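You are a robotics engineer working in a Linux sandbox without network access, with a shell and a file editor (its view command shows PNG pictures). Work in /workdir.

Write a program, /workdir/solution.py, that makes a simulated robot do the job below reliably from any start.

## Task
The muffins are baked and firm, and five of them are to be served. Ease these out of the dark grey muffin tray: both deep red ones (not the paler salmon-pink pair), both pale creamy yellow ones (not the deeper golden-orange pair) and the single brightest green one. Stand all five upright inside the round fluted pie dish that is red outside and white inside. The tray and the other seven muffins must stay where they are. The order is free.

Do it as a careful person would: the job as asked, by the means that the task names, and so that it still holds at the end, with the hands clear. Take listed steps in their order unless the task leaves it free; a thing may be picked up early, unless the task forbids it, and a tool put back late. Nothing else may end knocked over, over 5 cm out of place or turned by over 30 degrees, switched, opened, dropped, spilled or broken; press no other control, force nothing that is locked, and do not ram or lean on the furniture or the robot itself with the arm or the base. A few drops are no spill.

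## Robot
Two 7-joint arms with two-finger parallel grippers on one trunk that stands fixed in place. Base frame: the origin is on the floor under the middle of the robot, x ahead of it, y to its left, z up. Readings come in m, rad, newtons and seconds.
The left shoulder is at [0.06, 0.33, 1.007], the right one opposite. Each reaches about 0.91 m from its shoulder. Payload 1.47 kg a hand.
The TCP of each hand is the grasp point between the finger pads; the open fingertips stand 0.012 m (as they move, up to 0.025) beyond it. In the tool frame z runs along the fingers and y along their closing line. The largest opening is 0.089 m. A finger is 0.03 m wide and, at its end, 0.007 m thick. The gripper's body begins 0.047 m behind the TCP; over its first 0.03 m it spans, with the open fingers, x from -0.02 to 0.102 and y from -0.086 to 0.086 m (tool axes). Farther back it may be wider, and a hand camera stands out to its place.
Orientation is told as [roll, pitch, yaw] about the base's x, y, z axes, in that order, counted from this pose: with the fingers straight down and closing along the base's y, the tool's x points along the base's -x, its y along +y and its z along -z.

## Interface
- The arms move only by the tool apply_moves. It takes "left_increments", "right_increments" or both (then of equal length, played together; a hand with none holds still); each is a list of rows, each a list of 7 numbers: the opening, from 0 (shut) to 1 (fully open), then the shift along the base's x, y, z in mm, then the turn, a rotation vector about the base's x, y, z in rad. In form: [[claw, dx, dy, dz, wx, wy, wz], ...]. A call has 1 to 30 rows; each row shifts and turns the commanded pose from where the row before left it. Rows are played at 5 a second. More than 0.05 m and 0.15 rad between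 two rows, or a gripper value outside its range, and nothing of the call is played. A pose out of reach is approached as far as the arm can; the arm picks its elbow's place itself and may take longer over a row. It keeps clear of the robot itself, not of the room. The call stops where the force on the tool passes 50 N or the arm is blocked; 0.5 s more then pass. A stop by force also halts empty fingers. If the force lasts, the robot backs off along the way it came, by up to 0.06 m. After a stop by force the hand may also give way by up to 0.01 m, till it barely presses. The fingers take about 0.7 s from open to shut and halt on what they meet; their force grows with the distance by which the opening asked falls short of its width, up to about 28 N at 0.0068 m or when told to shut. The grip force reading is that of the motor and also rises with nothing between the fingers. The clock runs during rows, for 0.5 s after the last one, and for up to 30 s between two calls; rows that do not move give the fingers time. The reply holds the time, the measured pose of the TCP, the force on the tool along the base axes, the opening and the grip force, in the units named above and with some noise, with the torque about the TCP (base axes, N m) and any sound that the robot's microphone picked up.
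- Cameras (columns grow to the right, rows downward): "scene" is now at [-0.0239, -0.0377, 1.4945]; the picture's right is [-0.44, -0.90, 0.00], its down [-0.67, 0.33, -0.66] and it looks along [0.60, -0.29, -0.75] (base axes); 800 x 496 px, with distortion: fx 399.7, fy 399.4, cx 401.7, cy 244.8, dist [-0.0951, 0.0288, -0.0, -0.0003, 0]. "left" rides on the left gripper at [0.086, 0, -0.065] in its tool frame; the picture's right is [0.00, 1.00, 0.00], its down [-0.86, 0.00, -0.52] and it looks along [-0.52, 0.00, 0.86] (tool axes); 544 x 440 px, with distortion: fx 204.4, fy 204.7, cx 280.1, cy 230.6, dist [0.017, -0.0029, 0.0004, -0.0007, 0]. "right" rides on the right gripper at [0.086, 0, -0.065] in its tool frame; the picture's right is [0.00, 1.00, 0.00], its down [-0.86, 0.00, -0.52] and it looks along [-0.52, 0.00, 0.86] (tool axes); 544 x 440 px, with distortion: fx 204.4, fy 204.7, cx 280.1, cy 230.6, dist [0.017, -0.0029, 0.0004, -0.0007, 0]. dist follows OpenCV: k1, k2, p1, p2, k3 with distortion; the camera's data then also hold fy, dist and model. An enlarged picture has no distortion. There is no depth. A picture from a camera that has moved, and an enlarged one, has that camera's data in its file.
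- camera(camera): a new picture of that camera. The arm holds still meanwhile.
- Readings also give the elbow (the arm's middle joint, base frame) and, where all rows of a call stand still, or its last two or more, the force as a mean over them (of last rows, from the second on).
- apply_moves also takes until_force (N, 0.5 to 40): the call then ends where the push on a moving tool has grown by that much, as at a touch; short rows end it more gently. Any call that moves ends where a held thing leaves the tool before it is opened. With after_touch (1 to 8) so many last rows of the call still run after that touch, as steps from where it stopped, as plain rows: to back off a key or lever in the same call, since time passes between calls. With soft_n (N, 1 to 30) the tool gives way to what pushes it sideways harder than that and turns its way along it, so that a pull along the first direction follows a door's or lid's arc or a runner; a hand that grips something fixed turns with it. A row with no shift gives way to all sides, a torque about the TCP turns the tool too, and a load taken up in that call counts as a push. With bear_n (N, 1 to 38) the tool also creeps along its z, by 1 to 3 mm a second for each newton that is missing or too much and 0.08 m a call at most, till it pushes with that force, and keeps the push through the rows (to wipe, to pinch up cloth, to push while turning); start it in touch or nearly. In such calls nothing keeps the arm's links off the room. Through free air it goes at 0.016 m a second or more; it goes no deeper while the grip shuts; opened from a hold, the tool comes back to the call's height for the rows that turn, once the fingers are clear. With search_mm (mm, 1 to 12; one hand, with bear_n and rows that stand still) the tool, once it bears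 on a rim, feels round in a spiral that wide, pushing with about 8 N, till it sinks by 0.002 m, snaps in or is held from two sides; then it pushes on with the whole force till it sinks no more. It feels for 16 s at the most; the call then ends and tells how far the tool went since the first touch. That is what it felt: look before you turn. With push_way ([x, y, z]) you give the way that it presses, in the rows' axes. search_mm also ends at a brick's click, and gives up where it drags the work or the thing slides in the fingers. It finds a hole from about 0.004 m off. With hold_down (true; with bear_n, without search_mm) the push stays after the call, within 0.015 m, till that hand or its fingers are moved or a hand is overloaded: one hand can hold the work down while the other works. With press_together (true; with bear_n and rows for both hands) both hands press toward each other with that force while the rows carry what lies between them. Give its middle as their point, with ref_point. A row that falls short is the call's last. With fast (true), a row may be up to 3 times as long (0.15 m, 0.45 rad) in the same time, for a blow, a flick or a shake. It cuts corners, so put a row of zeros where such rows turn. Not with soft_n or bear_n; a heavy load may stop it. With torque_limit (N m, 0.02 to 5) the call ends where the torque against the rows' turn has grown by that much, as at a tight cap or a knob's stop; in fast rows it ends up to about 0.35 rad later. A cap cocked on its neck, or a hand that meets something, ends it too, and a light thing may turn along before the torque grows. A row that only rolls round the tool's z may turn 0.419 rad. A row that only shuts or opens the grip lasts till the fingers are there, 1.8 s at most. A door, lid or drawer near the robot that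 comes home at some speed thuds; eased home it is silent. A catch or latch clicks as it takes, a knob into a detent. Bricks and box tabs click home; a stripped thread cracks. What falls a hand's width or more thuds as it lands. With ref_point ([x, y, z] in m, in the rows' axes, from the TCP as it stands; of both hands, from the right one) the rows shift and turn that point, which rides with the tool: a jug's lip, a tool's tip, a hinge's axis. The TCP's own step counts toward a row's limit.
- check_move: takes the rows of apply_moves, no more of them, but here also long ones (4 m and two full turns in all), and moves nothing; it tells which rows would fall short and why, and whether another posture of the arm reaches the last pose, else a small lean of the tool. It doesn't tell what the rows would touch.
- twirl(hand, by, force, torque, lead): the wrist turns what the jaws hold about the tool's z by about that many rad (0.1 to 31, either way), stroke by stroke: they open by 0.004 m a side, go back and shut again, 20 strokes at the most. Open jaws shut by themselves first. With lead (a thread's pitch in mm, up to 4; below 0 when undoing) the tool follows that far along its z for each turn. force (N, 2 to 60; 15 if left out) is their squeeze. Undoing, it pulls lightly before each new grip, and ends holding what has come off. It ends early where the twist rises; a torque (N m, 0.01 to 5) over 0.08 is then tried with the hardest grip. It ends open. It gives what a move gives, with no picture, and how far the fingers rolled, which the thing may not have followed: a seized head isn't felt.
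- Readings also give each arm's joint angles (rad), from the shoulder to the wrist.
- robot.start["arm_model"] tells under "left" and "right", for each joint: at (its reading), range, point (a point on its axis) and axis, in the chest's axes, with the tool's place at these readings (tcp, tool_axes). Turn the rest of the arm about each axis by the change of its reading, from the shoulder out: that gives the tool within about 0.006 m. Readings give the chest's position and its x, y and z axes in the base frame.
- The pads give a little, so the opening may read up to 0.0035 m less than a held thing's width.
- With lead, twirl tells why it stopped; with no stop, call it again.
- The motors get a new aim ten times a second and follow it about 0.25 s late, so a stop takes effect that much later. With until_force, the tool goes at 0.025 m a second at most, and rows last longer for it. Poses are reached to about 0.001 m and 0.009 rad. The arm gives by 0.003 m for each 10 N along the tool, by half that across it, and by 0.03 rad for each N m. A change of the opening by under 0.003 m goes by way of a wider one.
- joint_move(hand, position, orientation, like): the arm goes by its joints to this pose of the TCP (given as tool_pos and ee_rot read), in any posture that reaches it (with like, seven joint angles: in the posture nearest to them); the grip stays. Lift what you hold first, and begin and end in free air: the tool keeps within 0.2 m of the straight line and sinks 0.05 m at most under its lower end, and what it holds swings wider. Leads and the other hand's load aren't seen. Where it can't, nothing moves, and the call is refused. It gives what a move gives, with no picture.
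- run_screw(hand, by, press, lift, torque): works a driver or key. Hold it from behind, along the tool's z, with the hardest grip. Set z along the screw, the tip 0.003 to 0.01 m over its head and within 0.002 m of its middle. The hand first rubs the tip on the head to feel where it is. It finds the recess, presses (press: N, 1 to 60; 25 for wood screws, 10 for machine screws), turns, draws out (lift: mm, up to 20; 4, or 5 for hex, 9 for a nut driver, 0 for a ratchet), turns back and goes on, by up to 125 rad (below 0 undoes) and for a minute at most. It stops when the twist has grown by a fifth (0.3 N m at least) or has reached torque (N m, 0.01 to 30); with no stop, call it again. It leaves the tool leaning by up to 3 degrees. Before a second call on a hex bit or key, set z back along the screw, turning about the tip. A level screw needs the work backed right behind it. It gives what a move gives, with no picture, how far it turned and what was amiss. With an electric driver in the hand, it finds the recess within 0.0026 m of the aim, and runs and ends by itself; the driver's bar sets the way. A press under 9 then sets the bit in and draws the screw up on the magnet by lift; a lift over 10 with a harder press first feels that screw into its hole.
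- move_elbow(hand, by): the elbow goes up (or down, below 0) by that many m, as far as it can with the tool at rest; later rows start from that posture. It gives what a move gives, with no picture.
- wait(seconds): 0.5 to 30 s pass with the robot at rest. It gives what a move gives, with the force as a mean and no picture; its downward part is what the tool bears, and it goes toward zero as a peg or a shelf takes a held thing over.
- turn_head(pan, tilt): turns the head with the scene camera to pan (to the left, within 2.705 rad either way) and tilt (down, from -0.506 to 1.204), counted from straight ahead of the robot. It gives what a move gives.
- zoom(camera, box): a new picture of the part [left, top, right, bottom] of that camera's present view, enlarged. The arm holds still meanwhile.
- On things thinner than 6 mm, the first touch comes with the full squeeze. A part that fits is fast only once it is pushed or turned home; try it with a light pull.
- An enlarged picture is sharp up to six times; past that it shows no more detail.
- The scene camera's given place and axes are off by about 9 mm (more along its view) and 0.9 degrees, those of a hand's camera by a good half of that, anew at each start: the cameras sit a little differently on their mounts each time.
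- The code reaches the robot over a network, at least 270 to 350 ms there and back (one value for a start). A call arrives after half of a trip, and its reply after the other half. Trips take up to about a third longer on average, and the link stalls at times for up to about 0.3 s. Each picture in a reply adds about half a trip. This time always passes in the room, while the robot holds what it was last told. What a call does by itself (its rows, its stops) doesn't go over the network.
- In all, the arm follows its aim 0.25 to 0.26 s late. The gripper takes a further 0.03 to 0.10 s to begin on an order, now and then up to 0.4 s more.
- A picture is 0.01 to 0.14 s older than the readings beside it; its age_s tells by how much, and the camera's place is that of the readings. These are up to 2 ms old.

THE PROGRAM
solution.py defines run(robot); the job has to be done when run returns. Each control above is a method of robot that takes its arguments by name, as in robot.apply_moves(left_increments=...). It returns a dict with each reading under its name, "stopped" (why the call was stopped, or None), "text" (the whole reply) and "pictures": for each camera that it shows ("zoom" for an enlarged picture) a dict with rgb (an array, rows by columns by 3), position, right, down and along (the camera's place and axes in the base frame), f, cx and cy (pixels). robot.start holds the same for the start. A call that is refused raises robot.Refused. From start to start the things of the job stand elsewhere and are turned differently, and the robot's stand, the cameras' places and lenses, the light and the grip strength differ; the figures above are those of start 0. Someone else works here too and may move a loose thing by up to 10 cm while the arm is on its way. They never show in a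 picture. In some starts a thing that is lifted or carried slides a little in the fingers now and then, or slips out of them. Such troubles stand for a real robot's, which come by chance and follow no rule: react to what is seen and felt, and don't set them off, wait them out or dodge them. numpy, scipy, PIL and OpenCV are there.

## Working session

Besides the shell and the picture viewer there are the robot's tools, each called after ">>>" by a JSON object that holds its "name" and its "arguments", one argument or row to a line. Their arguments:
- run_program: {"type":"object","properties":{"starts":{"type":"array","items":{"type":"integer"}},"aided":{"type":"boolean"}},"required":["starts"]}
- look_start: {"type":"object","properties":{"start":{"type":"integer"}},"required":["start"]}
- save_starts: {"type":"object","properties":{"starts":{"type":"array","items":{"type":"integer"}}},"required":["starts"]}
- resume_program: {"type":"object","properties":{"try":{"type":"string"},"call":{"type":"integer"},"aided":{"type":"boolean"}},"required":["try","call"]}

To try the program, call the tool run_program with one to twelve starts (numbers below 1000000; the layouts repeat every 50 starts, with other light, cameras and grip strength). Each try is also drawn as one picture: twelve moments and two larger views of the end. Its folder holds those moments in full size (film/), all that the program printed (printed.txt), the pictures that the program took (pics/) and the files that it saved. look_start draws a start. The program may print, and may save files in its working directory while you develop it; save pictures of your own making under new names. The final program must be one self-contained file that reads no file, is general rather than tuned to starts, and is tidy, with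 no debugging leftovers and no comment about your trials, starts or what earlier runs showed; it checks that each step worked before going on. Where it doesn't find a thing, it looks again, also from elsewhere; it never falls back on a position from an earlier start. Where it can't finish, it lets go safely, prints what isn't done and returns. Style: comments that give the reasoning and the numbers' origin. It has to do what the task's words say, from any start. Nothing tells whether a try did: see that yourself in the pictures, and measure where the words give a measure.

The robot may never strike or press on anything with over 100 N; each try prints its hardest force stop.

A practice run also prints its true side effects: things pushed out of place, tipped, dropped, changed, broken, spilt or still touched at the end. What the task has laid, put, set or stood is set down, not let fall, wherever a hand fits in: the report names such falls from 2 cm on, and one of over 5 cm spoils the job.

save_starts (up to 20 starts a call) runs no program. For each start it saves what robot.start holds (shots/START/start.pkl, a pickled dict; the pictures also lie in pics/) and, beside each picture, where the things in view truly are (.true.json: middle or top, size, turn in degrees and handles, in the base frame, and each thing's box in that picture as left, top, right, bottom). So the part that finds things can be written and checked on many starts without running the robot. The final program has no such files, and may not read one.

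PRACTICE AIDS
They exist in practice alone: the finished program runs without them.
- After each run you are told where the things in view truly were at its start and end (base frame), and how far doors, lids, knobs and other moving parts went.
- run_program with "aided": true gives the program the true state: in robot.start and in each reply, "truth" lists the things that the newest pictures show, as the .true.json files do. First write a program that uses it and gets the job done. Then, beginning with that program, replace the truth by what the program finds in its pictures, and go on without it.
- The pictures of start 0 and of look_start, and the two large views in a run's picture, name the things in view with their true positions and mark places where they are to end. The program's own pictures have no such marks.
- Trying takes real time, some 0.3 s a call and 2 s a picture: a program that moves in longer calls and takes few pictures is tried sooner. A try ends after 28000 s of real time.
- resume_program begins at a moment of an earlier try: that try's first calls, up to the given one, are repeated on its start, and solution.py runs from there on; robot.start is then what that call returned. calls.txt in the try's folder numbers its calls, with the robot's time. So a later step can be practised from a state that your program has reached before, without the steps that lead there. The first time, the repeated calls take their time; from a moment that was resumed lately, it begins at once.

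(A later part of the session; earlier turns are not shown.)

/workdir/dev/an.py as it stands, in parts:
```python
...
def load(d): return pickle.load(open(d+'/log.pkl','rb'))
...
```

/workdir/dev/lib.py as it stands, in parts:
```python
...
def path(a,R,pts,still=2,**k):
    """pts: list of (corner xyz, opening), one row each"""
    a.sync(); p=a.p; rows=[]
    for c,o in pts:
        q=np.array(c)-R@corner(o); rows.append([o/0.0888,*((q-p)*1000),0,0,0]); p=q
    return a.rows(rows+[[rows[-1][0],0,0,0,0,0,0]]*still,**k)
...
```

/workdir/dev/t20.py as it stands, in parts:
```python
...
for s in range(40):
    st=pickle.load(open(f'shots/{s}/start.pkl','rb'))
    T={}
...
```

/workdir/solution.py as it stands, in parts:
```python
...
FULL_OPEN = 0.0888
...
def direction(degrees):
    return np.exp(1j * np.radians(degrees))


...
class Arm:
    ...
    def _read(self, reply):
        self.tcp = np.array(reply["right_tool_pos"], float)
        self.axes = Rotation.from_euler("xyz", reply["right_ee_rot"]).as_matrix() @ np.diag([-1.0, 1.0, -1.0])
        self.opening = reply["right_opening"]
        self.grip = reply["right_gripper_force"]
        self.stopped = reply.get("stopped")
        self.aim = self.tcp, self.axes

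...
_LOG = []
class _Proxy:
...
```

```bash
cd /workdir; cat > dev/faults.py <<'E'


# ---- dev only: injected faults
_PLAN = PLAN_HERE
_count = Counter()
def _note(*a):
    print('FAULT', len(_LOG), *a)
def _plan():
    key = tuple(_LOG[0]['right_tool_pos'])
    return min(_PLAN.items(), key=lambda kv: np.linalg.norm(np.subtract(kv[0], key)))[1]
def _due(hook):
    _count[hook] += 1
    for h, n, arg in _plan():
        if h == hook and (n == _count[hook] or n == 0): return arg
_armed = {}
_getattr = _Proxy.__getattr__
def _ga(s, name):
    f = _getattr(s, name)
    if name != 'apply_moves': return f
    def g(**k):
        if _armed and 'right_increments' in k:
            if _armed['skip'] > 0:
                _armed['skip'] -= 1; return f(**k)
            a = dict(_armed); _armed.clear()
            rows = [list(r) for r in k['right_increments']]
            i = min(len(rows) - 1, int(a['at'] * len(rows))); o = rows[i][0]
            if a['kind'] == 'drop':
                rows = rows[:i + 2]
                for r in rows[i:]: r[0] = 0.066 / FULL_OPEN
                rows += [[0.066 / FULL_OPEN] + [0] * 6] * 2
                f(right_increments=rows)
                rep = f(right_increments=[[0.066 / FULL_OPEN, 0, 0, a.get('up', 0), 0, 0, 0], [o] + [0] * 6, [o] + [0] * 6, [o] + [0] * 6])
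                rep['stopped'] = 'injected slip'
                _note('drop at row', i, 'of', len(k['right_increments']))
                return rep
            if a['kind'] == 'slide':
                for r in rows[i:i + 2]: r[0] = a['to'] / FULL_OPEN
                rows += [[o] + [0] * 6] * 2
                _note('slide at row', i)
                return f(right_increments=rows[:30])
        return f(**k)
    return g
_Proxy.__getattr__ = _ga
_init = _Proxy.__init__
def _in(s, r):
    _init(s, r)
    if _due('blank'):
        s.start['pictures'] = {c: dict(p, rgb=np.full_like(p['rgb'], 90)) for c, p in s.start['pictures'].items()}
        _note('blank')
_Proxy.__init__ = _in
def _patch(name):
    orig = getattr(Job, name)
    def f(self, *a, **k):
        arg = _due(name)
        if arg:
            if 'kind' in arg: _armed.update(dict(skip=0), **arg)
            if 'dish' in arg:
                self.dish += arg['dish']; self.in_dish = [(p + arg['dish'], c) for p, c in self.in_dish]; _note('dish', arg)
            if 'tray' in arg:
                m = self.cups.mean(); self.cups = (self.cups - m) * direction(arg.get('turn', 0)) + m + arg['tray']; _note('tray', arg)
            if 'ret' in arg:
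                _note('ret', name); return arg['ret']
            if 'off' in arg:
                a = (a[0], a[1] + arg['off'] * direction(self.arm.pose.heading)); _note('off', arg)
        r = orig(self, *a, **k)
        print(len(_LOG), name, np.round(r, 3) if isinstance(r, complex) else r, [c for _, c in self.in_dish] if name == 'look_in_dish' else '')
        return r
    setattr(Job, name, f)
for _n in ('set_in_dish', 'fetch_from', 'ease_out', 'close_and_lift', 'lower_onto', 'look_in_dish', 'put_back', 'find_stray', 'fetch_stray', 'hover_over_cup', 'spot_dish', 'spot_tray'):
    _patch(_n)
E
cat > dev/mkf.py <<'E'
import pickle, sys
def build(plan):
    P={tuple(pickle.load(open(f'shots/{s}/start.pkl','rb'))['right_tool_pos']):v for s,v in plan.items()}
    src=''.join(open(f'dev/{n}.py').read() for n in ('p1','p2','p3','wrap'))+open('dev/faults.py').read().replace('PLAN_HERE',repr(P))
    compile(src,'s','exec'); open('solution.py','w').write(src); print(list(plan))
drop=lambda at,**k: dict(kind='drop',at=at,**k)
slide=lambda at,to,**k: dict(kind='slide',at=at,to=to,**k)
E
python - <<'E'
import sys; sys.path.insert(0,'dev')
from mkf import *
build({
 0:[('set_in_dish',1,drop(0.15)),('set_in_dish',3,drop(0.55))],
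 7:[('set_in_dish',1,drop(0.5)),('set_in_dish',4,drop(0.85))],
 1:[('ease_out',1,drop(0.15,skip=2)),('ease_out',3,drop(0.45,skip=2)),('ease_out',5,drop(0.7,skip=2))],
 3:[('set_in_dish',1,dict(dish=0.07+0.07j)),('set_in_dish',3,dict(dish=-0.1j)),('look_in_dish',5,dict(dish=-0.09)),('set_in_dish',5,dict(dish=-0.05+0.03j))],
 4:[('fetch_from',1,dict(tray=0.07+0.07j)),('fetch_from',3,dict(tray=-0.0835j)),('fetch_from',4,dict(tray=-0.03,turn=20)),('fetch_from',5,dict(tray=0.0835))],
 5:[('blank',1,dict(a=1)),('lower_onto',2,dict(ret=False)),('ease_out',4,dict(off=0.008j))],
 6:[('set_in_dish',1,slide(0.2,0.052)),('set_in_dish',2,slide(0.2,0.054)),('set_in_dish',3,slide(0.2,0.056)),('close_and_lift',5,drop(0.3,skip=1))],
 9:[('lower_onto',n,dict(ret=False)) for n in range(2,8)],
})
E
```

```text
[0, 7, 1, 3, 4, 5, 6, 9]
```

>>> {"name": "run_program", "arguments": {
  "starts": [0,7,1,3,4,5,6,9],
  "aided": true
}}

```text
start 0: the program ran to its end; ended at 281 s after 139 calls; force stops 0; side effects: none; picture: runs/021_start0/film.png
truly, at the start (base frame, m): bright green muffin middle [0.519, -0.372, 0.989]; pie dish top [0.477, -0.697, 0.947], turned 4.0 degrees; yellow muffin middle [0.519, -0.288, 0.989]; yellow muffin middle [0.519, -0.205, 0.989]; red muffin middle [0.436, -0.288, 0.989]; red muffin middle [0.436, -0.204, 0.988]; pink muffin middle [0.436, -0.372, 0.989]; muffin tin middle [0.519, -0.33, 0.982], turned -90.0 degrees; olive green muffin middle [0.603, -0.205, 0.989]; oven glove middle [0.519, -0.329, 0.954], turned 0.0 degrees; olive green muffin middle [0.603, -0.288, 0.989]; pink muffin middle [0.435, -0.454, 0.987]; orange muffin middle [0.603, -0.372, 0.989]; cooker front right knob middle [0.477, -0.075, 0.825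], turned to 0.0 degrees (shut 0.0, open 160.0); pale green muffin middle [0.519, -0.455, 0.988]; cooker back right knob middle [0.477, 0.015, 0.825], turned to 0.0 degrees (shut 0.0, open 160.0)
truly, at the end (base frame, m): bright green muffin middle [0.532, -0.72, 0.965]; pie dish top [0.477, -0.697, 0.947], turned 4.0 degrees; yellow muffin middle [0.502, -0.554, 0.964]; yellow muffin middle [0.469, -0.759, 0.965]; red muffin middle [0.515, -0.649, 0.965]; red muffin middle [0.442, -0.642, 0.965]; pie dish middle [0.477, -0.697, 0.962], turned 4.0 degrees; pink muffin middle [0.436, -0.454, 0.987]; pale green muffin middle [0.52, -0.453, 0.988]; orange muffin middle [0.603, -0.453, 0.989]; pink muffin middle [0.436, -0.372, 0.989]; orange muffin middle [0.603, -0.369, 0.989]; cooling rack middle [0.77, -0.65, 0.949], turned -90.0 degrees; oven glove middle [0.519, -0.329, 0.954], turned 0.0 degrees; muffin tin middle [0.518, -0.329, 0.982], turned -89.0 degrees; cooker oven dial middle [0.477, 0.15, 0.825], turned to 0.0 degrees (shut 0.0, open 260.0)
truly, parts that move: cooker front right knob turns from 0 (shut) to 160 (open) degrees: 0 at the start, 0 to 0 on the way, 0 at the end; cooker back right knob turns from 0 (shut) to 160 (open) degrees: 0 at the start, 0 to 0 on the way, 0 at the end; cooker oven dial turns from 0 (shut) to 260 (open) degrees: 0 at the start, 0 to 0 on the way, 0 at the end; top drawer slides from 0 (shut) to 615 (open) mm: 0 at the start, 0 to 0 on the way, 0 at the end

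Not done: 1 yellow muffin(s) not seen upright in the dish.

start 7: the program ran to its end; ended at 257 s after 115 calls; force stops 0; side effects: none; picture: runs/021_start7/film.png
truly, at the start (base frame, m): bright green muffin middle [0.519, -0.372, 0.989]; pie dish top [0.472, -0.892, 0.947], turned 92.0 degrees; yellow muffin middle [0.519, -0.288, 0.989]; yellow muffin middle [0.519, -0.205, 0.989]; red muffin middle [0.436, -0.288, 0.989]; red muffin middle [0.436, -0.204, 0.988]; pink muffin middle [0.436, -0.372, 0.989]; muffin tin middle [0.519, -0.33, 0.982], turned -90.0 degrees; olive green muffin middle [0.603, -0.205, 0.989]; oven glove middle [0.519, -0.329, 0.954], turned 0.0 degrees; olive green muffin middle [0.603, -0.288, 0.989]; pink muffin middle [0.435, -0.454, 0.987]; cooker oven dial middle [0.477, 0.15, 0.825], turned to 0.0 degrees (shut 0.0, open 260.0); cooker back right knob middle [0.477, 0.015, 0.825], turned to 0.0 degrees (shut 0.0, open 160.0); orange muffin middle [0.603, -0.372, 0.989]; pale green muffin middle [0.519, -0.455, 0.988]
truly, at the end (base frame, m): bright green muffin middle [0.51, -0.942, 0.965]; pie dish top [0.472, -0.892, 0.947], turned 92.0 degrees; yellow muffin middle [0.531, -0.872, 0.965]; yellow muffin middle [0.443, -0.946, 0.966]; red muffin middle [0.448, -0.884, 0.965]; red muffin middle [0.49, -0.83, 0.965]; pie dish middle [0.472, -0.892, 0.962], turned 92.0 degrees; wooden coaster middle [0.48, -1.15, 0.944], turned -90.0 degrees; cooker oven dial middle [0.477, 0.15, 0.825], turned to 0.0 degrees (shut 0.0, open 260.0); cooker back right knob middle [0.477, 0.015, 0.825], turned to 0.0 degrees (shut 0.0, open 160.0); side plate middle [0.75, -0.975, 0.95], turned -90.0 degrees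; large burner cap middle [0.64, 0.007, 0.901], turned -90.0 degrees; large burner crown middle [0.64, 0.007, 0.892], turned -90.0 degrees; cooker back left knob middle [0.477, 0.285, 0.825], turned to 0.0 degrees (shut 0.0, open 160.0); cooker front right knob middle [0.477, -0.075, 0.825], turned to 0.0 degrees (shut 0.0, open 160.0); small burner cap middle [0.643, 0.293, 0.901], turned -90.0 degrees
truly, parts that move: cooker oven dial turns from 0 (shut) to 260 (open) degrees: 0 at the start, 0 to 0 on the way, 0 at the end; cooker back right knob turns from 0 (shut) to 160 (open) degrees: 0 at the start, 0 to 0 on the way, 0 at the end; top drawer slides from 0 (shut) to 615 (open) mm: 0 at the start, 0 to 0 on the way, 0 at the end; cooker back left knob turns from 0 (shut) to 160 (open) degrees: 0 at the start, 0 to 0 on the way, 0 at the end; cooker front right knob turns from 0 (shut) to 160 (open) degrees: 0 at the start, 0 to 0 on the way, 0 at the end
yellow', 'green']
Done: all five muffins stand in the dish.

start 1: the program ran to its end; ended at 325 s after 155 calls; force stops 0; side effects: none; picture: runs/021_start1/film.png
truly, at the start (base frame, m): bright green muffin middle [0.519, -0.322, 0.989]; pie dish top [0.466, -0.626, 0.947], turned 88.0 degrees; yellow muffin middle [0.519, -0.238, 0.989]; yellow muffin middle [0.519, -0.155, 0.989]; red muffin middle [0.436, -0.238, 0.989]; red muffin middle [0.436, -0.154, 0.988]; pink muffin middle [0.436, -0.322, 0.989]; muffin tin middle [0.519, -0.28, 0.982], turned -90.0 degrees; olive green muffin middle [0.603, -0.155, 0.989]; oven glove middle [0.519, -0.279, 0.954], turned 0.0 degrees; olive green muffin middle [0.603, -0.238, 0.989]; pink muffin middle [0.435, -0.404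, 0.987]; cooker front right knob middle [0.477, -0.025, 0.825], turned to 0.0 degrees (shut 0.0, open 160.0)
truly, at the end (base frame, m): bright green muffin middle [0.485, -0.685, 0.965]; pie dish top [0.466, -0.626, 0.947], turned 88.0 degrees; yellow muffin middle [0.529, -0.627, 0.965]; yellow muffin middle [0.483, -0.566, 0.965]; red muffin middle [0.412, -0.589, 0.965]; red muffin middle [0.43, -0.151, 0.996]; pie dish middle [0.466, -0.626, 0.962], turned 88.0 degrees; pink muffin middle [0.432, -0.405, 0.987]; pale green muffin middle [0.516, -0.405, 0.988]; orange muffin middle [0.599, -0.405, 0.989]; pink muffin middle [0.432, -0.322, 0.989]; orange muffin middle [0.599, -0.321, 0.989]; muffin tin middle [0.515, -0.28, 0.982], turned -89.0 degrees; oven glove middle [0.519, -0.279, 0.954], turned 0.0 degrees; cooling rack middle [0.77, -0.6, 0.949], turned -90.0 degrees
truly, parts that move: cooker front right knob turns from 0 (shut) to 160 (open) degrees: 0 at the start, 0 to 0 on the way, 0 at the end; top drawer slides from 0 (shut) to 615 (open) mm: 0 at the start, 0 to 0 on the way, 0 at the end; cooker back right knob turns from 0 (shut) to 160 (open) degrees: 0 at the start, 0 to 0 on the way, 0 at the end
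n']
Not done: 1 red muffin(s) not seen upright in the dish.

start 3: the program ran to its end; ended at 254 s after 121 calls; force stops 0; side effects: none; picture: runs/021_start3/film.png
truly, at the start (base frame, m): bright green muffin middle [0.519, -0.322, 0.989]; pie dish top [0.472, -0.815, 0.947], turned -90.0 degrees; yellow muffin middle [0.519, -0.238, 0.989]; yellow muffin middle [0.519, -0.155, 0.989]; red muffin middle [0.436, -0.238, 0.989]; red muffin middle [0.436, -0.154, 0.988]; pink muffin middle [0.436, -0.322, 0.989]; muffin tin middle [0.519, -0.28, 0.982], turned -90.0 degrees; olive green muffin middle [0.603, -0.154, 0.989]; oven glove middle [0.519, -0.278, 0.954], turned 0.0 degrees; olive green muffin middle [0.603, -0.238, 0.989]; pink muffin middle [0.435, -0.404, 0.987]; orange muffin middle [0.603, -0.322, 0.989]; pale green muffin middle [0.52, -0.405, 0.988]; cooker oven dial middle [0.477, 0.2, 0.825], turned to 0.0 degrees (shut 0.0, open 260.0); cooker front right knob middle [0.477, -0.025, 0.825], turned to 0.0 degrees (shut 0.0, open 160.0)
truly, at the end (base frame, m): bright green muffin middle [0.51, -0.859, 0.965]; pie dish top [0.472, -0.815, 0.947], turned -90.0 degrees; yellow muffin middle [0.53, -0.788, 0.965]; yellow muffin middle [0.467, -0.749, 0.966]; red muffin middle [0.438, -0.868, 0.965]; red muffin middle [0.41, -0.796, 0.965]; pie dish middle [0.472, -0.815, 0.962], turned -90.0 degrees; cooker oven dial middle [0.477, 0.2, 0.825], turned to 0.0 degrees (shut 0.0, open 260.0); wooden coaster middle [0.48, -1.1, 0.944], turned -90.0 degrees; cooker back right knob middle [0.477, 0.065, 0.825], turned to 0.0 degrees (shut 0.0, open 160.0); side plate middle [0.75, -0.925, 0.95], turned -90.0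 degrees; pale green muffin middle [0.518, -0.404, 0.988]; large burner cap middle [0.64, 0.057, 0.901], turned -90.0 degrees; cooker back left knob middle [0.477, 0.335, 0.825], turned to 0.0 degrees (shut 0.0, open 160.0); large burner crown middle [0.64, 0.057, 0.892], turned -90.0 degrees; cooker front right knob middle [0.477, -0.025, 0.825], turned to 0.0 degrees (shut 0.0, open 160.0)
truly, parts that move: cooker oven dial turns from 0 (shut) to 260 (open) degrees: 0 at the start, 0 to 0 on the way, 0 at the end; cooker front right knob turns from 0 (shut) to 160 (open) degrees: 0 at the start, 0 to 0 on the way, 0 at the end; top drawer slides from 0 (shut) to 615 (open) mm: 0 at the start, 0 to 0 on the way, 0 at the end; cooker back right knob turns from 0 (shut) to 160 (open) degrees: 0 at the start, 0 to 0 on the way, 0 at the end; cooker back left knob turns from 0 (shut) to 160 (open) degrees: 0 at the start, 0 to 0 on the way, 0 at the end; kitchen scale tare button slides from 0 (shut) to 2 (open) mm: -0 at the start, -0 to -0 on the way, -0 at the end
, 'red', 'green']
Done: all five muffins stand in the dish.

start 4: the program ran to its end; ended at 226 s after 104 calls; force stops 0; side effects: none; picture: runs/021_start4/film.png
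truly, at the start (base frame, m): bright green muffin middle [0.519, -0.372, 0.989]; pie dish top [0.496, -0.727, 0.947], turned 179.0 degrees; yellow muffin middle [0.519, -0.288, 0.989]; yellow muffin middle [0.519, -0.205, 0.989]; red muffin middle [0.436, -0.288, 0.989]; red muffin middle [0.436, -0.204, 0.988]; pink muffin middle [0.436, -0.372, 0.989]; muffin tin middle [0.519, -0.33, 0.982], turned -90.0 degrees; olive green muffin middle [0.603, -0.205, 0.989]; oven glove middle [0.519, -0.329, 0.954], turned 0.0 degrees; olive green muffin middle [0.603, -0.288, 0.989]; pink muffin middle [0.435, -0.454, 0.987]; cooker oven dial middle [0.477, 0.15, 0.825], turned to 0.0 degrees (shut 0.0, open 260.0); orange muffin middle [0.603, -0.372, 0.989]; pale green muffin middle [0.519, -0.455, 0.988]; cooker front right knob middle [0.477, -0.075, 0.825], turned to 0.0 degrees (shut 0.0, open 160.0)
truly, at the end (base frame, m): bright green muffin middle [0.543, -0.759, 0.965]; pie dish top [0.496, -0.727, 0.947], turned 179.0 degrees; yellow muffin middle [0.545, -0.686, 0.965]; yellow muffin middle [0.473, -0.664, 0.965]; red muffin middle [0.48, -0.787, 0.965]; red muffin middle [0.429, -0.727, 0.965]; pie dish middle [0.496, -0.727, 0.962], turned 179.0 degrees; pink muffin middle [0.436, -0.455, 0.987]; pale green muffin middle [0.52, -0.454, 0.988]; orange muffin middle [0.604, -0.454, 0.989]; pink muffin middle [0.436, -0.372, 0.989]; cooling rack middle [0.77, -0.65, 0.949], turned -90.0 degrees; cooker oven dial middle [0.477, 0.15, 0.825], turned to 0.0 degrees (shut 0.0, open 260.0); orange muffin middle [0.603, -0.37, 0.989]; oven glove middle [0.519, -0.329, 0.954], turned 0.0 degrees; muffin tin middle [0.519, -0.329, 0.982], turned -89.0 degrees
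truly, parts that move: cooker oven dial turns from 0 (shut) to 260 (open) degrees: 0 at the start, 0 to 0 on the way, 0 at the end; cooker front right knob turns from 0 (shut) to 160 (open) degrees: 0 at the start, 0 to 0 on the way, 0 at the end; top drawer slides from 0 (shut) to 615 (open) mm: 0 at the start, 0 to 0 on the way, 0 at the end; cooker back left knob turns from 0 (shut) to 160 (open) degrees: 0 at the start, 0 to 0 on the way, 0 at the end; cooker back right knob turns from 0 (shut) to 160 (open) degrees: 0 at the start, 0 to 0 on the way, 0 at the end
yellow', 'green']
Done: all five muffins stand in the dish.

start 5: the program ran to its end; ended at 263 s after 128 calls; force stops 0; side effects: none; picture: runs/021_start5/film.png
truly, at the start (base frame, m): bright green muffin middle [0.569, -0.322, 0.989]; pie dish top [0.533, -0.668, 0.947], turned -178.0 degrees; yellow muffin middle [0.569, -0.238, 0.989]; yellow muffin middle [0.569, -0.155, 0.989]; red muffin middle [0.486, -0.238, 0.989]; red muffin middle [0.486, -0.154, 0.988]; pink muffin middle [0.486, -0.322, 0.989]; muffin tin middle [0.569, -0.28, 0.982], turned -90.0 degrees; oven glove middle [0.569, -0.279, 0.954], turned 0.0 degrees; pink muffin middle [0.485, -0.404, 0.987]; olive green muffin middle [0.653, -0.155, 0.989]; olive green muffin middle [0.653, -0.238, 0.989]; pale green muffin middle [0.569, -0.405, 0.988]; orange muffin middle [0.653, -0.322, 0.989]; cooker front right knob middle [0.527, -0.025, 0.825], turned to 0.0 degrees (shut 0.0, open 160.0)
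truly, at the end (base frame, m): bright green muffin middle [0.587, -0.696, 0.965]; pie dish top [0.533, -0.668, 0.947], turned -178.0 degrees; yellow muffin middle [0.523, -0.731, 0.965]; yellow muffin middle [0.5, -0.615, 0.965]; red muffin middle [0.575, -0.624, 0.965]; red muffin middle [0.471, -0.683, 0.965]; pie dish middle [0.533, -0.668, 0.962], turned -178.0 degrees; pink muffin middle [0.497, -0.408, 0.987]; pale green muffin middle [0.581, -0.403, 0.988]; orange muffin middle [0.665, -0.398, 0.988]; pink muffin middle [0.492, -0.326, 0.989]; cooling rack middle [0.82, -0.6, 0.949], turned -90.0 degrees; orange muffin middle [0.659, -0.314, 0.989]; oven glove middle [0.569, -0.279, 0.954], turned 0.0 degrees; muffin tin middle [0.572, -0.278, 0.982], turned -86.0 degrees
truly, parts that move: cooker front right knob turns from 0 (shut) to 160 (open) degrees: 0 at the start, 0 to 0 on the way, 0 at the end; top drawer slides from 0 (shut) to 615 (open) mm: 0 at the start, 0 to 0 on the way, 0 at the end; cooker back right knob turns from 0 (shut) to 160 (open) degrees: 0 at the start, 0 to 0 on the way, 0 at the end
yellow', 'green']
Done: all five muffins stand in the dish.

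start 6: the program ran to its end; ended at 367 s after 181 calls; force stops 0; side effects: none; picture: runs/021_start6/film.png
truly, at the start (base frame, m): bright green muffin middle [0.569, -0.322, 0.989]; pie dish top [0.521, -0.633, 0.947], turned 6.0 degrees; yellow muffin middle [0.569, -0.238, 0.989]; yellow muffin middle [0.569, -0.155, 0.989]; red muffin middle [0.486, -0.238, 0.989]; red muffin middle [0.486, -0.154, 0.988]; pink muffin middle [0.486, -0.322, 0.989]; muffin tin middle [0.569, -0.28, 0.982], turned -90.0 degrees; olive green muffin middle [0.653, -0.154, 0.989]; oven glove middle [0.569, -0.278, 0.954], turned 0.0 degrees; pink muffin middle [0.485, -0.404, 0.987]; olive green muffin middle [0.653, -0.238, 0.989]; pale green muffin middle [0.57, -0.405, 0.988]; orange muffin middle [0.653, -0.322, 0.989]; cooker oven dial middle [0.527, 0.2, 0.825], turned to 0.0 degrees (shut 0.0, open 260.0); cooker back right knob middle [0.527, 0.065, 0.825], turned to 0.0 degrees (shut 0.0, open 160.0)
truly, at the end (base frame, m): bright green muffin middle [0.582, -0.318, 0.997]; pie dish top [0.521, -0.633, 0.947], turned 6.0 degrees; yellow muffin middle [0.546, -0.471, 0.958]; yellow muffin middle [0.578, -0.241, 0.996]; red muffin middle [0.579, -0.648, 0.965]; red muffin middle [0.553, -0.579, 0.965]; pie dish middle [0.521, -0.633, 0.962], turned 6.0 degrees; pink muffin middle [0.486, -0.405, 0.987]; pale green muffin middle [0.571, -0.407, 0.988]; orange muffin middle [0.654, -0.404, 0.989]; pink muffin middle [0.486, -0.322, 0.989]; orange muffin middle [0.653, -0.32, 0.989]; muffin tin middle [0.569, -0.279, 0.982], turned -89.0 degrees; oven glove middle [0.569, -0.278, 0.954], turned 0.0 degrees; cooling rack middle [0.82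, -0.6, 0.949], turned -90.0 degrees; cooker oven dial middle [0.527, 0.2, 0.825], turned to 0.0 degrees (shut 0.0, open 260.0)
truly, parts that move: cooker oven dial turns from 0 (shut) to 260 (open) degrees: 0 at the start, 0 to 0 on the way, 0 at the end; cooker back right knob turns from 0 (shut) to 160 (open) degrees: 0 at the start, 0 to 0 on the way, 0 at the end; top drawer slides from 0 (shut) to 615 (open) mm: 0 at the start, 0 to 0 on the way, 0 at the end; cooker front right knob turns from 0 (shut) to 160 (open) degrees: 0 at the start, 0 to 0 on the way, 0 at the end
.
Not done: 1 green muffin(s) not seen upright in the dish.

start 9: the program ran to its end; ended at 310 s after 152 calls; force stops 0; side effects: none; picture: runs/021_start9/film.png
truly, at the start (base frame, m): bright green muffin middle [0.519, -0.322, 0.989]; pie dish top [0.488, -0.764, 0.947], turned 2.0 degrees; yellow muffin middle [0.519, -0.238, 0.989]; yellow muffin middle [0.519, -0.155, 0.989]; red muffin middle [0.436, -0.238, 0.989]; red muffin middle [0.436, -0.154, 0.988]; pink muffin middle [0.436, -0.322, 0.989]; muffin tin middle [0.519, -0.28, 0.982], turned -90.0 degrees; olive green muffin middle [0.603, -0.154, 0.989]; olive green muffin middle [0.603, -0.238, 0.989]; oven glove middle [0.519, -0.278, 0.954], turned 0.0 degrees; pink muffin middle [0.435, -0.404, 0.987]; cooker oven dial middle [0.477, 0.2, 0.825], turned to 0.0 degrees (shut 0.0, open 260.0); cooker back right knob middle [0.477, 0.065, 0.825], turned to 0.0 degrees (shut 0.0, open 160.0); orange muffin middle [0.603, -0.322, 0.989]; large burner cap middle [0.64, 0.057, 0.901], turned -90.0 degrees
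truly, at the end (base frame, m): bright green muffin middle [0.535, -0.808, 0.965]; pie dish top [0.488, -0.764, 0.947], turned 2.0 degrees; yellow muffin middle [0.427, -0.485, 0.958]; yellow muffin middle [0.461, -0.822, 0.965]; red muffin middle [0.544, -0.735, 0.965]; red muffin middle [0.476, -0.703, 0.965]; pie dish middle [0.488, -0.764, 0.962], turned 2.0 degrees; pale green muffin middle [0.521, -0.407, 0.98]; cooker oven dial middle [0.477, 0.2, 0.825], turned to 0.0 degrees (shut 0.0, open 260.0); cooker back right knob middle [0.477, 0.065, 0.825], turned to 0.0 degrees (shut 0.0, open 160.0); cooling rack middle [0.77, -0.6, 0.949], turned -90.0 degrees; orange muffin middle [0.604, -0.406, 0.978]; large burner cap middle [0.64, 0.057, 0.901], turned -90.0 degrees; side plate middle [0.75, -0.925, 0.95], turned -90.0 degrees; large burner crown middle [0.64, 0.057, 0.892], turned -90.0 degrees; cooker front right knob middle [0.477, -0.025, 0.825], turned to 0.0 degrees (shut 0.0, open 160.0)
truly, parts that move: cooker oven dial turns from 0 (shut) to 260 (open) degrees: 0 at the start, 0 to 0 on the way, 0 at the end; cooker back right knob turns from 0 (shut) to 160 (open) degrees: 0 at the start, 0 to 0 on the way, 0 at the end; top drawer slides from 0 (shut) to 615 (open) mm: 0 at the start, 0 to 0 on the way, 0 at the end; cooker front right knob turns from 0 (shut) to 160 (open) degrees: 0 at the start, 0 to 0 on the way, 0 at the end; kitchen scale tare button slides from 0 (shut) to 2 (open) mm: -0 at the start, -0 to -0 on the way, -0 at the end

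Not done: 1 yellow muffin(s) not seen upright in the dish.
```

```bash
cd /workdir; for s in 0 1 6 9; do echo == $s; cat runs/021_start$s/out.txt | sed 's/np.complex128//; s/np.True_/T/' | cut -c1-90 | tr '\n' '|' | sed 's/hover_over_cup/hov/g; s/close_and_lift/cl/g; s/look_in_dish None/LD/g; s/set_in_dish None/SD/g; s/lower_onto/low/g; s/ease_out/eo/g;s/fetch_from/ff/g'; echo; done
```

```text
== 0
1 spot_tray ((0.5207213682981529-0.3204912484404202j), np.float64(0.998608854983357)) |11 spot_dish None |13 LD []|15 hov (0.519-0.372j) |20 eo (0.478-0.329j) |23 cl True |23 ff True |FAULT 25 drop at row 1 of 13|27 SD |29 LD []|35 find_stray ((0.47707738816542555-0.3325144643222675j), np.float64(1.0198872472571896)) |40 cl True |40 fetch_stray True |43 low True |44 SD |46 LD ['green']|48 hov (0.519-0.288j) |53 eo (0.479-0.329j) |56 cl True |56 ff True |FAULT 58 drop at row 6 of 11|60 SD |62 LD ['green']|68 find_stray ((0.5197184778859534-0.17776808418344525j), np.float64(0.9598872472571895)) |70 fetch_stray False |72 LD ['green']|78 find_stray ((0.5121811346168065-0.18014016597041105j), np.float64(0.9598872472571895)) |80 fetch_stray False |82 LD ['green']|88 find_stray ((0.5096148396321731-0.18029392106152659j), np.float64(0.9598872472571895)) |90 fetch_stray False |92 LD ['green']|94 hov (0.434-0.288j) |99 eo (0.478-0.33j) |102 cl True |102 ff True |105 low True |106 SD |108 LD ['red', 'green']|110 hov (0.517-0.204j) |115 eo (0.477-0.246j) |118 cl True |118 ff True |121 low True |122 SD |124 LD ['red', 'yellow', 'green']|126 hov (0.433-0.204j) |131 eo (0.477-0.244j) |134 cl True |134 ff True |137 low True |138 SD |140 LD ['red', 'yellow', 'red', 'green']|Not done: 1 yellow muffin(s) not seen upright in the dish.|
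== 1
1 spot_tray ((0.5202639288587507-0.2807741878606649j), np.float64(0.9955989597569581)) |11 spot_dish None |13 LD []|15 hov (0.519-0.322j) |FAULT 19 drop at row 1 of 12|22 eo None |24 hov (0.518-0.323j) |24 ff False |26 LD []|28 hov (0.517-0.239j) |33 eo (0.478-0.28j) |36 cl True |36 ff True |39 low True |40 SD |42 LD ['yellow']|44 hov (0.433-0.238j) |FAULT 48 drop at row 5 of 12|50 eo (0.434-0.236j) |55 cl False |55 ff False |57 LD ['yellow']|63 find_stray ((0.43500373016227334-0.23783560388703884j), np.float64(1.0002616747078)) |63 fetch_stray False |65 LD ['yellow']|67 hov (0.515-0.154j) |72 eo (0.475-0.197j) |75 cl True |75 ff True |78 low True |79 SD |81 LD ['yellow', 'yellow']|83 hov (0.432-0.154j) |FAULT 87 drop at row 8 of 12|90 eo None |92 hov None |92 ff False |94 LD ['yellow', 'yellow']|104 find_stray ((0.4436175514157918-0.2657287187086657j), np.float64(1.0352616747078)) |106 fetch_stray False |108 LD ['yellow', 'yellow']|122 find_stray None |122 fetch_stray False |124 LD ['yellow', 'yellow']|126 hov (0.517-0.322j) |131 eo (0.471-0.278j) |134 cl True |134 ff True |137 low True |138 SD |140 LD ['yellow', 'yellow', 'green']|142 hov (0.431-0.239j) |147 eo (0.472-0.282j) |150 cl True |150 ff True |153 low True |154 SD |156 LD ['yellow', 'yellow', 'red', 'green']|Not done: 1 red muffin(s) not seen upright in the dish.|
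== 6
1 spot_tray ((0.5719581680845961-0.2733680226550274j), np.float64(0.9890625334158332)) |11 spot_dish None |13 LD []|15 hov (0.569-0.322j) |20 eo (0.526-0.28j) |23 cl True |23 ff True |FAULT 23 slide at row 2|26 SD |28 LD []|44 find_stray None |44 fetch_stray False |46 LD []|62 find_stray None |62 fetch_stray False |64 LD []|80 find_stray None |80 fetch_stray False |82 LD []|84 hov (0.569-0.238j) |89 eo (0.525-0.28j) |92 cl True |92 ff True |FAULT 92 slide at row 2|95 SD |97 LD []|103 find_stray ((0.5699332617505071-0.12799911966065902j), np.float64(0.9604779006689661))|105 fetch_stray False |107 LD []|113 find_stray ((0.5651765493824974-0.1279379660578095j), np.float64(0.9604779006689661)) |115 fetch_stray False |117 LD []|125 find_stray ((0.5288591898350793-0.3370997624190714j), np.float64(1.0104779006689661)) |130 cl True |130 fetch_stray True |FAULT 130 slide at row 2|133 SD |135 LD []|137 hov (0.484-0.238j) |142 eo (0.527-0.28j) |145 cl True |145 ff True |148 low True |149 SD |151 LD ['red']|153 hov (0.568-0.155j) |158 eo (0.525-0.197j) |FAULT 162 drop at row 1 of 4|164 cl False |164 ff False |166 LD ['red']|168 hov (0.483-0.155j) |173 eo (0.526-0.197j) |176 cl True |176 ff True |179 low True |180 SD |182 LD ['red', 'red']|Not done: 2 yellow muffin(s) not seen upright in the dish.|Not done: 1 green muffin(s) not seen upright in the dish.|
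== 9
1 spot_tray ((0.5153739966745605-0.2769805342859759j), np.float64(0.9912900876163985)) |11 spot_dish None |13 LD []|15 hov (0.521-0.323j) |20 eo (0.477-0.282j) |23 cl True |23 ff True |26 low True |27 SD |29 LD ['green']|31 hov (0.52-0.239j) |36 eo (0.479-0.281j) |39 cl True |39 ff True |42 SD |44 LD ['green']|50 find_stray ((0.520503197732167-0.1279231819073741j), np.float64(0.9599199116211876)) |52 fetch_stray False |54 LD ['green']|60 find_stray ((0.5157414771364782-0.12789043364687736j), np.float64(0.9599199116211876)) |62 fetch_stray False |64 LD ['green']|70 find_stray ((0.5133847446148518-0.1306074028586333j), np.float64(0.9699199116211876)) |72 fetch_stray False |74 LD ['green']|76 hov (0.436-0.239j) |81 eo (0.48-0.282j) |84 cl True |84 ff True |FAULT 86 ret low|FAULT 88 ret low|FAULT 90 ret low|FAULT 92 ret low|FAULT 94 ret low|FAULT 96 ret low|101 low True |102 put_back None |102 SD |104 LD ['green']|110 find_stray ((0.4809149597950012-0.28067757926731035j), np.float64(1.0249199116211876))|115 cl True |115 fetch_stray True |118 low True |119 SD |121 LD ['red', 'green']|123 hov (0.519-0.156j) |128 eo (0.479-0.2j) |131 cl True |131 ff True |134 low True |135 SD |137 LD ['red', 'yellow', 'green']|139 hov (0.436-0.156j) |144 eo (0.48-0.198j) |147 cl True |147 ff True |150 low True |151 SD |153 LD ['red', 'red', 'yellow', 'green']|Not done: 1 yellow muffin(s) not seen upright in the dish.|
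```

```bash
cd /workdir; python dev/an.py runs/021_start9 30 46; python dev/an.py runs/021_start9 116 153;  python - <<'E'
import sys; sys.path.insert(0,'dev')
from an import *
L=load('runs/021_start9')
for i in (39,40,41): print(i, L[i]['text'][:900]); print()
E
```

```text
30 camera hover_over_c t60 c [ 0.523 -0.238  1.041] o64 g0.0 Fz0.7 ('yel', [-4, 0, -52], '') 0 
31 apply_ g t63 c [ 0.519 -0.239  1.   ] o64 g0.0 Fz-0.5 ('yel', [0, 1, -11], '') 0 
32 apply_ g t70 c [ 0.52  -0.241  0.982] o45 g2.4 Fz4.3 ('yel', [1, 2, 4], '') 0 
33 apply_ g t74 c [ 0.478 -0.282  1.016] o45 g2.0 Fz0.8 ('yel', [1, 1, 0], '') 0 
34 apply_ g t75 c [ 0.479 -0.281  1.016] o64 g0.0 Fz0.4 ('yel', [-1, 1, -1], '') 0 
35 camera ease_out t75 c [ 0.479 -0.281  1.016] o64 g0.0 Fz0.4 ('yel', [-1, 1, -1], '') 0 
36 apply_ g t77 c [ 0.48  -0.28   1.008] o64 g0.0 Fz-0.9 ('yel', [-2, 0, 7], '') 0 
37 apply_ g t78 c [ 0.479 -0.282  1.008] o48 g1.6 Fz0.9 ('yel', [0, 0, 8], '') 0 
38 apply_ g t80 c [ 0.477 -0.281  1.034] o48 g1.6 Fz-0.2 ('yel', [-1, 0, 9], '') 0 
39 apply_ g t84 c [ 0.546 -0.734  1.036] o47 g0.0 Fz-0.4 ('bri', [-11, -74, -71], '') None 
40 apply_ g t85 c [ 0.544 -0.733  1.034] o47 g0.0 Fz0.7 ('bri', [-9, -75, -69], '') None 
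41 apply_ g t87 c [ 0.542 -0.734  1.064] o62 g0.0 Fz-0.7 ('bri', [-7, -74, -99], '') None 
42 apply_ g t89 c [ 0.448 -0.726  1.114] o89 g0.0 Fz-0.5 ('bri', [87, -82, -149], '') None 
43 camera look_at t89 c [ 0.448 -0.726  1.114] o89 g0.0 Fz-0.5 ('bri', [87, -82, -149], '') None 
44 apply_ g t93 c [ 0.494 -0.318  1.167] o89 g0.1 Fz-0.2 ('yel', [-39, -100, -148], '') 0 
45 camera look_at t93 c [ 0.494 -0.318  1.167] o89 g0.1 Fz-0.2 ('yel', [-39, -100, -148], '') 0 
46 apply_ g t95 c [ 0.501 -0.221  1.138] o89 g0.2 Fz0.6 ('red', [-65, -17, -149], '') 0 
116 camera set_in_dish t223 c [ 0.54  -0.728  1.032] o47 g1.4 Fz-0.1 ('red', [3, -3, 12], '') None 
117 apply_ g t228 c [ 0.541 -0.732  0.952] o47 g1.6 Fz-1.0 ('red', [3, -3, 13], '') None stopped in row 19 (right han
118 apply_ g t231 c [ 0.541 -0.731  1.038] o62 g0.1 Fz0.8 ('red', [3, -4, -73], '') None 
119 apply_ g t232 c [ 0.449 -0.728  1.111] o89 g0.1 Fz-0.7 ('red', [95, -7, -146], '') None 
120 camera look_at t232 c [ 0.449 -0.728  1.111] o89 g0.1 Fz-0.7 ('red', [95, -7, -146], '') None 
121 apply_ g t237 c [ 0.519 -0.155  1.039] o64 g0.1 Fz-0.4 ('yel', [-1, 0, -50], '') 0 
122 camera hover_over_c t237 c [ 0.519 -0.155  1.039] o64 g0.1 Fz-0.4 ('yel', [-1, 0, -50], '') 0 
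123 apply_ g t239 c [ 0.519 -0.157  1.   ] o64 g0.0 Fz0.3 ('yel', [-1, 2, -11], '') 0 
124 apply_ g t246 c [ 0.519 -0.155  0.984] o44 g3.2 Fz4.7 ('yel', [-1, 1, 3], '') 0 
125 apply_ g t250 c [ 0.478 -0.199  1.017] o44 g1.8 Fz-0.9 ('yel', [0, 2, 0], '') 0 
126 apply_ g t251 c [ 0.479 -0.199  1.017] o64 g0.1 Fz-0.2 ('yel', [-1, 0, -1], '') 0 
127 camera ease_out t251 c [ 0.479 -0.199  1.017] o64 g0.1 Fz-0.2 ('yel', [-1, 0, -1], '') 0 
128 apply_ g t252 c [ 0.479 -0.2    1.007] o64 g0.0 Fz1.4 ('yel', [-1, 1, 8], '') 0 
129 apply_ g t254 c [ 0.479 -0.199  1.008] o48 g1.6 Fz-0.1 ('yel', [-1, 0, 9], '') 0 
130 apply_ g t255 c [ 0.48  -0.201  1.034] o48 g1.3 Fz-0.9 ('yel', [-1, 0, 9], '') 0 
131 apply_ g t261 c [ 0.463 -0.821  1.034] o48 g1.8 Fz0.1 ('yel', [0, 1, 8], '') None 
132 camera set_in_dish t261 c [ 0.463 -0.821  1.034] o48 g1.8 Fz0.1 ('yel', [0, 1, 8], '') None 
133 apply_ g t266 c [ 0.461 -0.823  0.955] o48 g2.3 Fz0.0 ('yel', [0, 1, 10], '') None stopped in row 18 (right han
134 apply_ g t269 c [ 0.461 -0.824  1.04 ] o62 g0.1 Fz0.4 ('yel', [0, 2, -75], '') None 
135 apply_ g t271 c [ 0.448 -0.727  1.112] o89 g0.0 Fz0.5 ('yel', [13, -95, -147], '') None 
136 camera look_at t271 c [ 0.448 -0.727  1.112] o89 g0.0 Fz0.5 ('yel', [13, -95, -147], '') None 
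137 apply_ g t276 c [ 0.438 -0.159  1.039] o64 g0.1 Fz0.3 ('red', [-3, 5, -51], '') 0 
138 camera hover_over_c t276 c [ 0.438 -0.159  1.039] o64 g0.1 Fz0.3 ('red', [-3, 5, -51], '') 0 
139 apply_ g t280 c [ 0.434 -0.155  1.   ] o64 g0.0 Fz0.3 ('red', [1, 1, -12], '') 0 
140 apply_ g t287 c [ 0.437 -0.155  0.983] o44 g2.1 Fz3.1 ('red', [-2, 0, 3], '') 0 
141 apply_ g t290 c [ 0.479 -0.196  1.017] o44 g1.4 Fz0.7 ('red', [-2, 0, 0], '') 0 
142 apply_ g t291 c [ 0.479 -0.197  1.017] o64 g0.0 Fz-0.3 ('red', [0, 0, -2], '') 0 
143 camera ease_out t291 c [ 0.479 -0.197  1.017] o64 g0.0 Fz-0.3 ('red', [0, 0, -2], '') 0 
144 apply_ g t293 c [ 0.48  -0.198  1.008] o64 g0.1 Fz0.9 ('red', [-1, 1, 7], '') 0 
145 apply_ g t294 c [ 0.48  -0.199  1.007] o48 g1.7 Fz0.4 ('red', [-1, 0, 8], '') 0 
146 apply_ g t296 c [ 0.481 -0.199  1.035] o48 g1.4 Fz-0.5 ('red', [-1, -1, 8], '') 1 
147 apply_ g t300 c [ 0.475 -0.702  1.034] o48 g1.9 Fz-0.3 ('red', [0, 1, 9], '') None 
148 camera set_in_dish t300 c [ 0.475 -0.702  1.034] o48 g1.9 Fz-0.3 ('red', [0, 0, 10], '') None 
149 apply_ g t306 c [ 0.476 -0.704  0.952] o48 g1.5 Fz-0.6 ('red', [0, 1, 13], '') None stopped in row 19 (right han
150 apply_ g t308 c [ 0.477 -0.703  1.039] o62 g0.0 Fz0.8 ('red', [-1, 0, -74], '') None 
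151 apply_ g t310 c [ 0.449 -0.727  1.113] o89 g0.0 Fz-0.3 ('red', [27, 24, -148], '') None 
152 camera look_at t310 c [ 0.449 -0.727  1.113] o89 g0.0 Fz-0.3 ('red', [27, 24, -148], '') None 
39 clock: 83.9
left_tool_pos: [0.3667, 0.1362, 1.1833]
left_ee_rot: [0.0, 0.0, 0.0]
left_wrist_force: [-0.2, 0.3, 0.2]
left_ft_torque: [0.02, -0.03, 0.0]
left_opening: 0.0889
left_gripper_force: 0.1
left_joint angles: [1.143, -0.354, -0.429, 1.73, -0.147, 1.735, -2.428]
left_elbow: [0.0556, 0.3915, 1.2961]
right_tool_pos: [0.5412, -0.7302, 1.0626]
right_ee_rot: [-0.002, 0.786, 2.398]
right_wrist_force: [-0.6, -0.1, -0.4]
right_ft_torque: [0.01, 0.02, 0.01]
right_opening: 0.047
right_gripper_force: 0.0
right_joint angles: [0.543, 0.145, -1.246, 2.07, 0.284, 0.248, -0.148]
right_elbow: [0.1353, -0.3405, 1.2953]
right joints allow a turn about the tool's z of: [3.84, -3.142]
chest position: [-0.0, 0.0001, 1.007]
chest axes: [[1.0, 0.0, 0.0001], [0.0, 1.0, 0.0], [-0.0001, 0.0, 1.0]]
head pan, tilt: [-0.396, 0.63]

40 clock: 85.1
left_tool_pos: [0.367, 0.1364, 1.1833]
left_ee_rot: [0.0, 0.0, 0.0]
left_wrist_force: [0.1, -0.1, -0.5]
left_ft_torque: [-0.04, 0.02, 0.01]
left_opening: 0.0889
left_gripper_force: 0.1
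left_joint angles: [1.143, -0.354, -0.429, 1.73, -0.147, 1.735, -2.428]
left_elbow: [0.0556, 0.3915, 1.2961]
right_tool_pos: [0.5393, -0.7295, 1.061]
right_ee_rot: [0.0, 0.786, 2.4]
right_wrist_force: [0.3, 0.0, 0.7]
right_ft_torque: [-0.02, 0.01, 0.02]
right_opening: 0.047
right_gripper_force: 0.0
right_joint angles: [0.56, 0.138, -1.264, 2.082, 0.269, 0.239, -0.138]
right_elbow: [0.1366, -0.3422, 1.2946]
right joints allow a turn about the tool's z of: [3.84, -3.142]
chest position: [0.0001, 0.0001, 1.007]
chest axes: [[1.0, 0.0, 0.0], [0.0, 1.0, 0.0], [0.0, 0.0, 1.0]]
head pan, tilt: [-0.396, 0.63]

41 clock: 87.3
left_tool_pos: [0.367, 0.1363, 1.1833]
left_ee_rot: [0.0, 0.0, 0.0]
left_wrist_force: [-0.2, -0.6, -0.1]
left_ft_torque: [0.0, 0.0, -0.01]
left_opening: 0.0889
left_gripper_force: 0.0
left_joint angles: [1.143, -0.354, -0.429, 1.73, -0.147, 1.735, -2.428]
left_elbow: [0.0556, 0.3915, 1.2961]
right_tool_pos: [0.5389, -0.7317, 1.0888]
right_ee_rot: [0.0, 0.786, 2.4]
right_wrist_force: [-0.5, 0.5, -0.7]
right_ft_torque: [0.01, 0.01, -0.03]
right_opening: 0.0619
right_gripper_force: 0.0
right_joint angles: [0.689, 0.093, -1.4, 2.033, 0.14, 0.309, -0.045]
right_elbow: [0.1192, -0.3484, 1.2995]
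right joints allow a turn about the tool's z of: [3.665, -3.142]
chest position: [0.0001, 0.0001, 1.007]
chest axes: [[1.0, 0.0, 0.0], [0.0, 1.0, 0.0], [0.0, 0.0, 1.0]]
head pan, tilt: [-0.396, 0.63]
```

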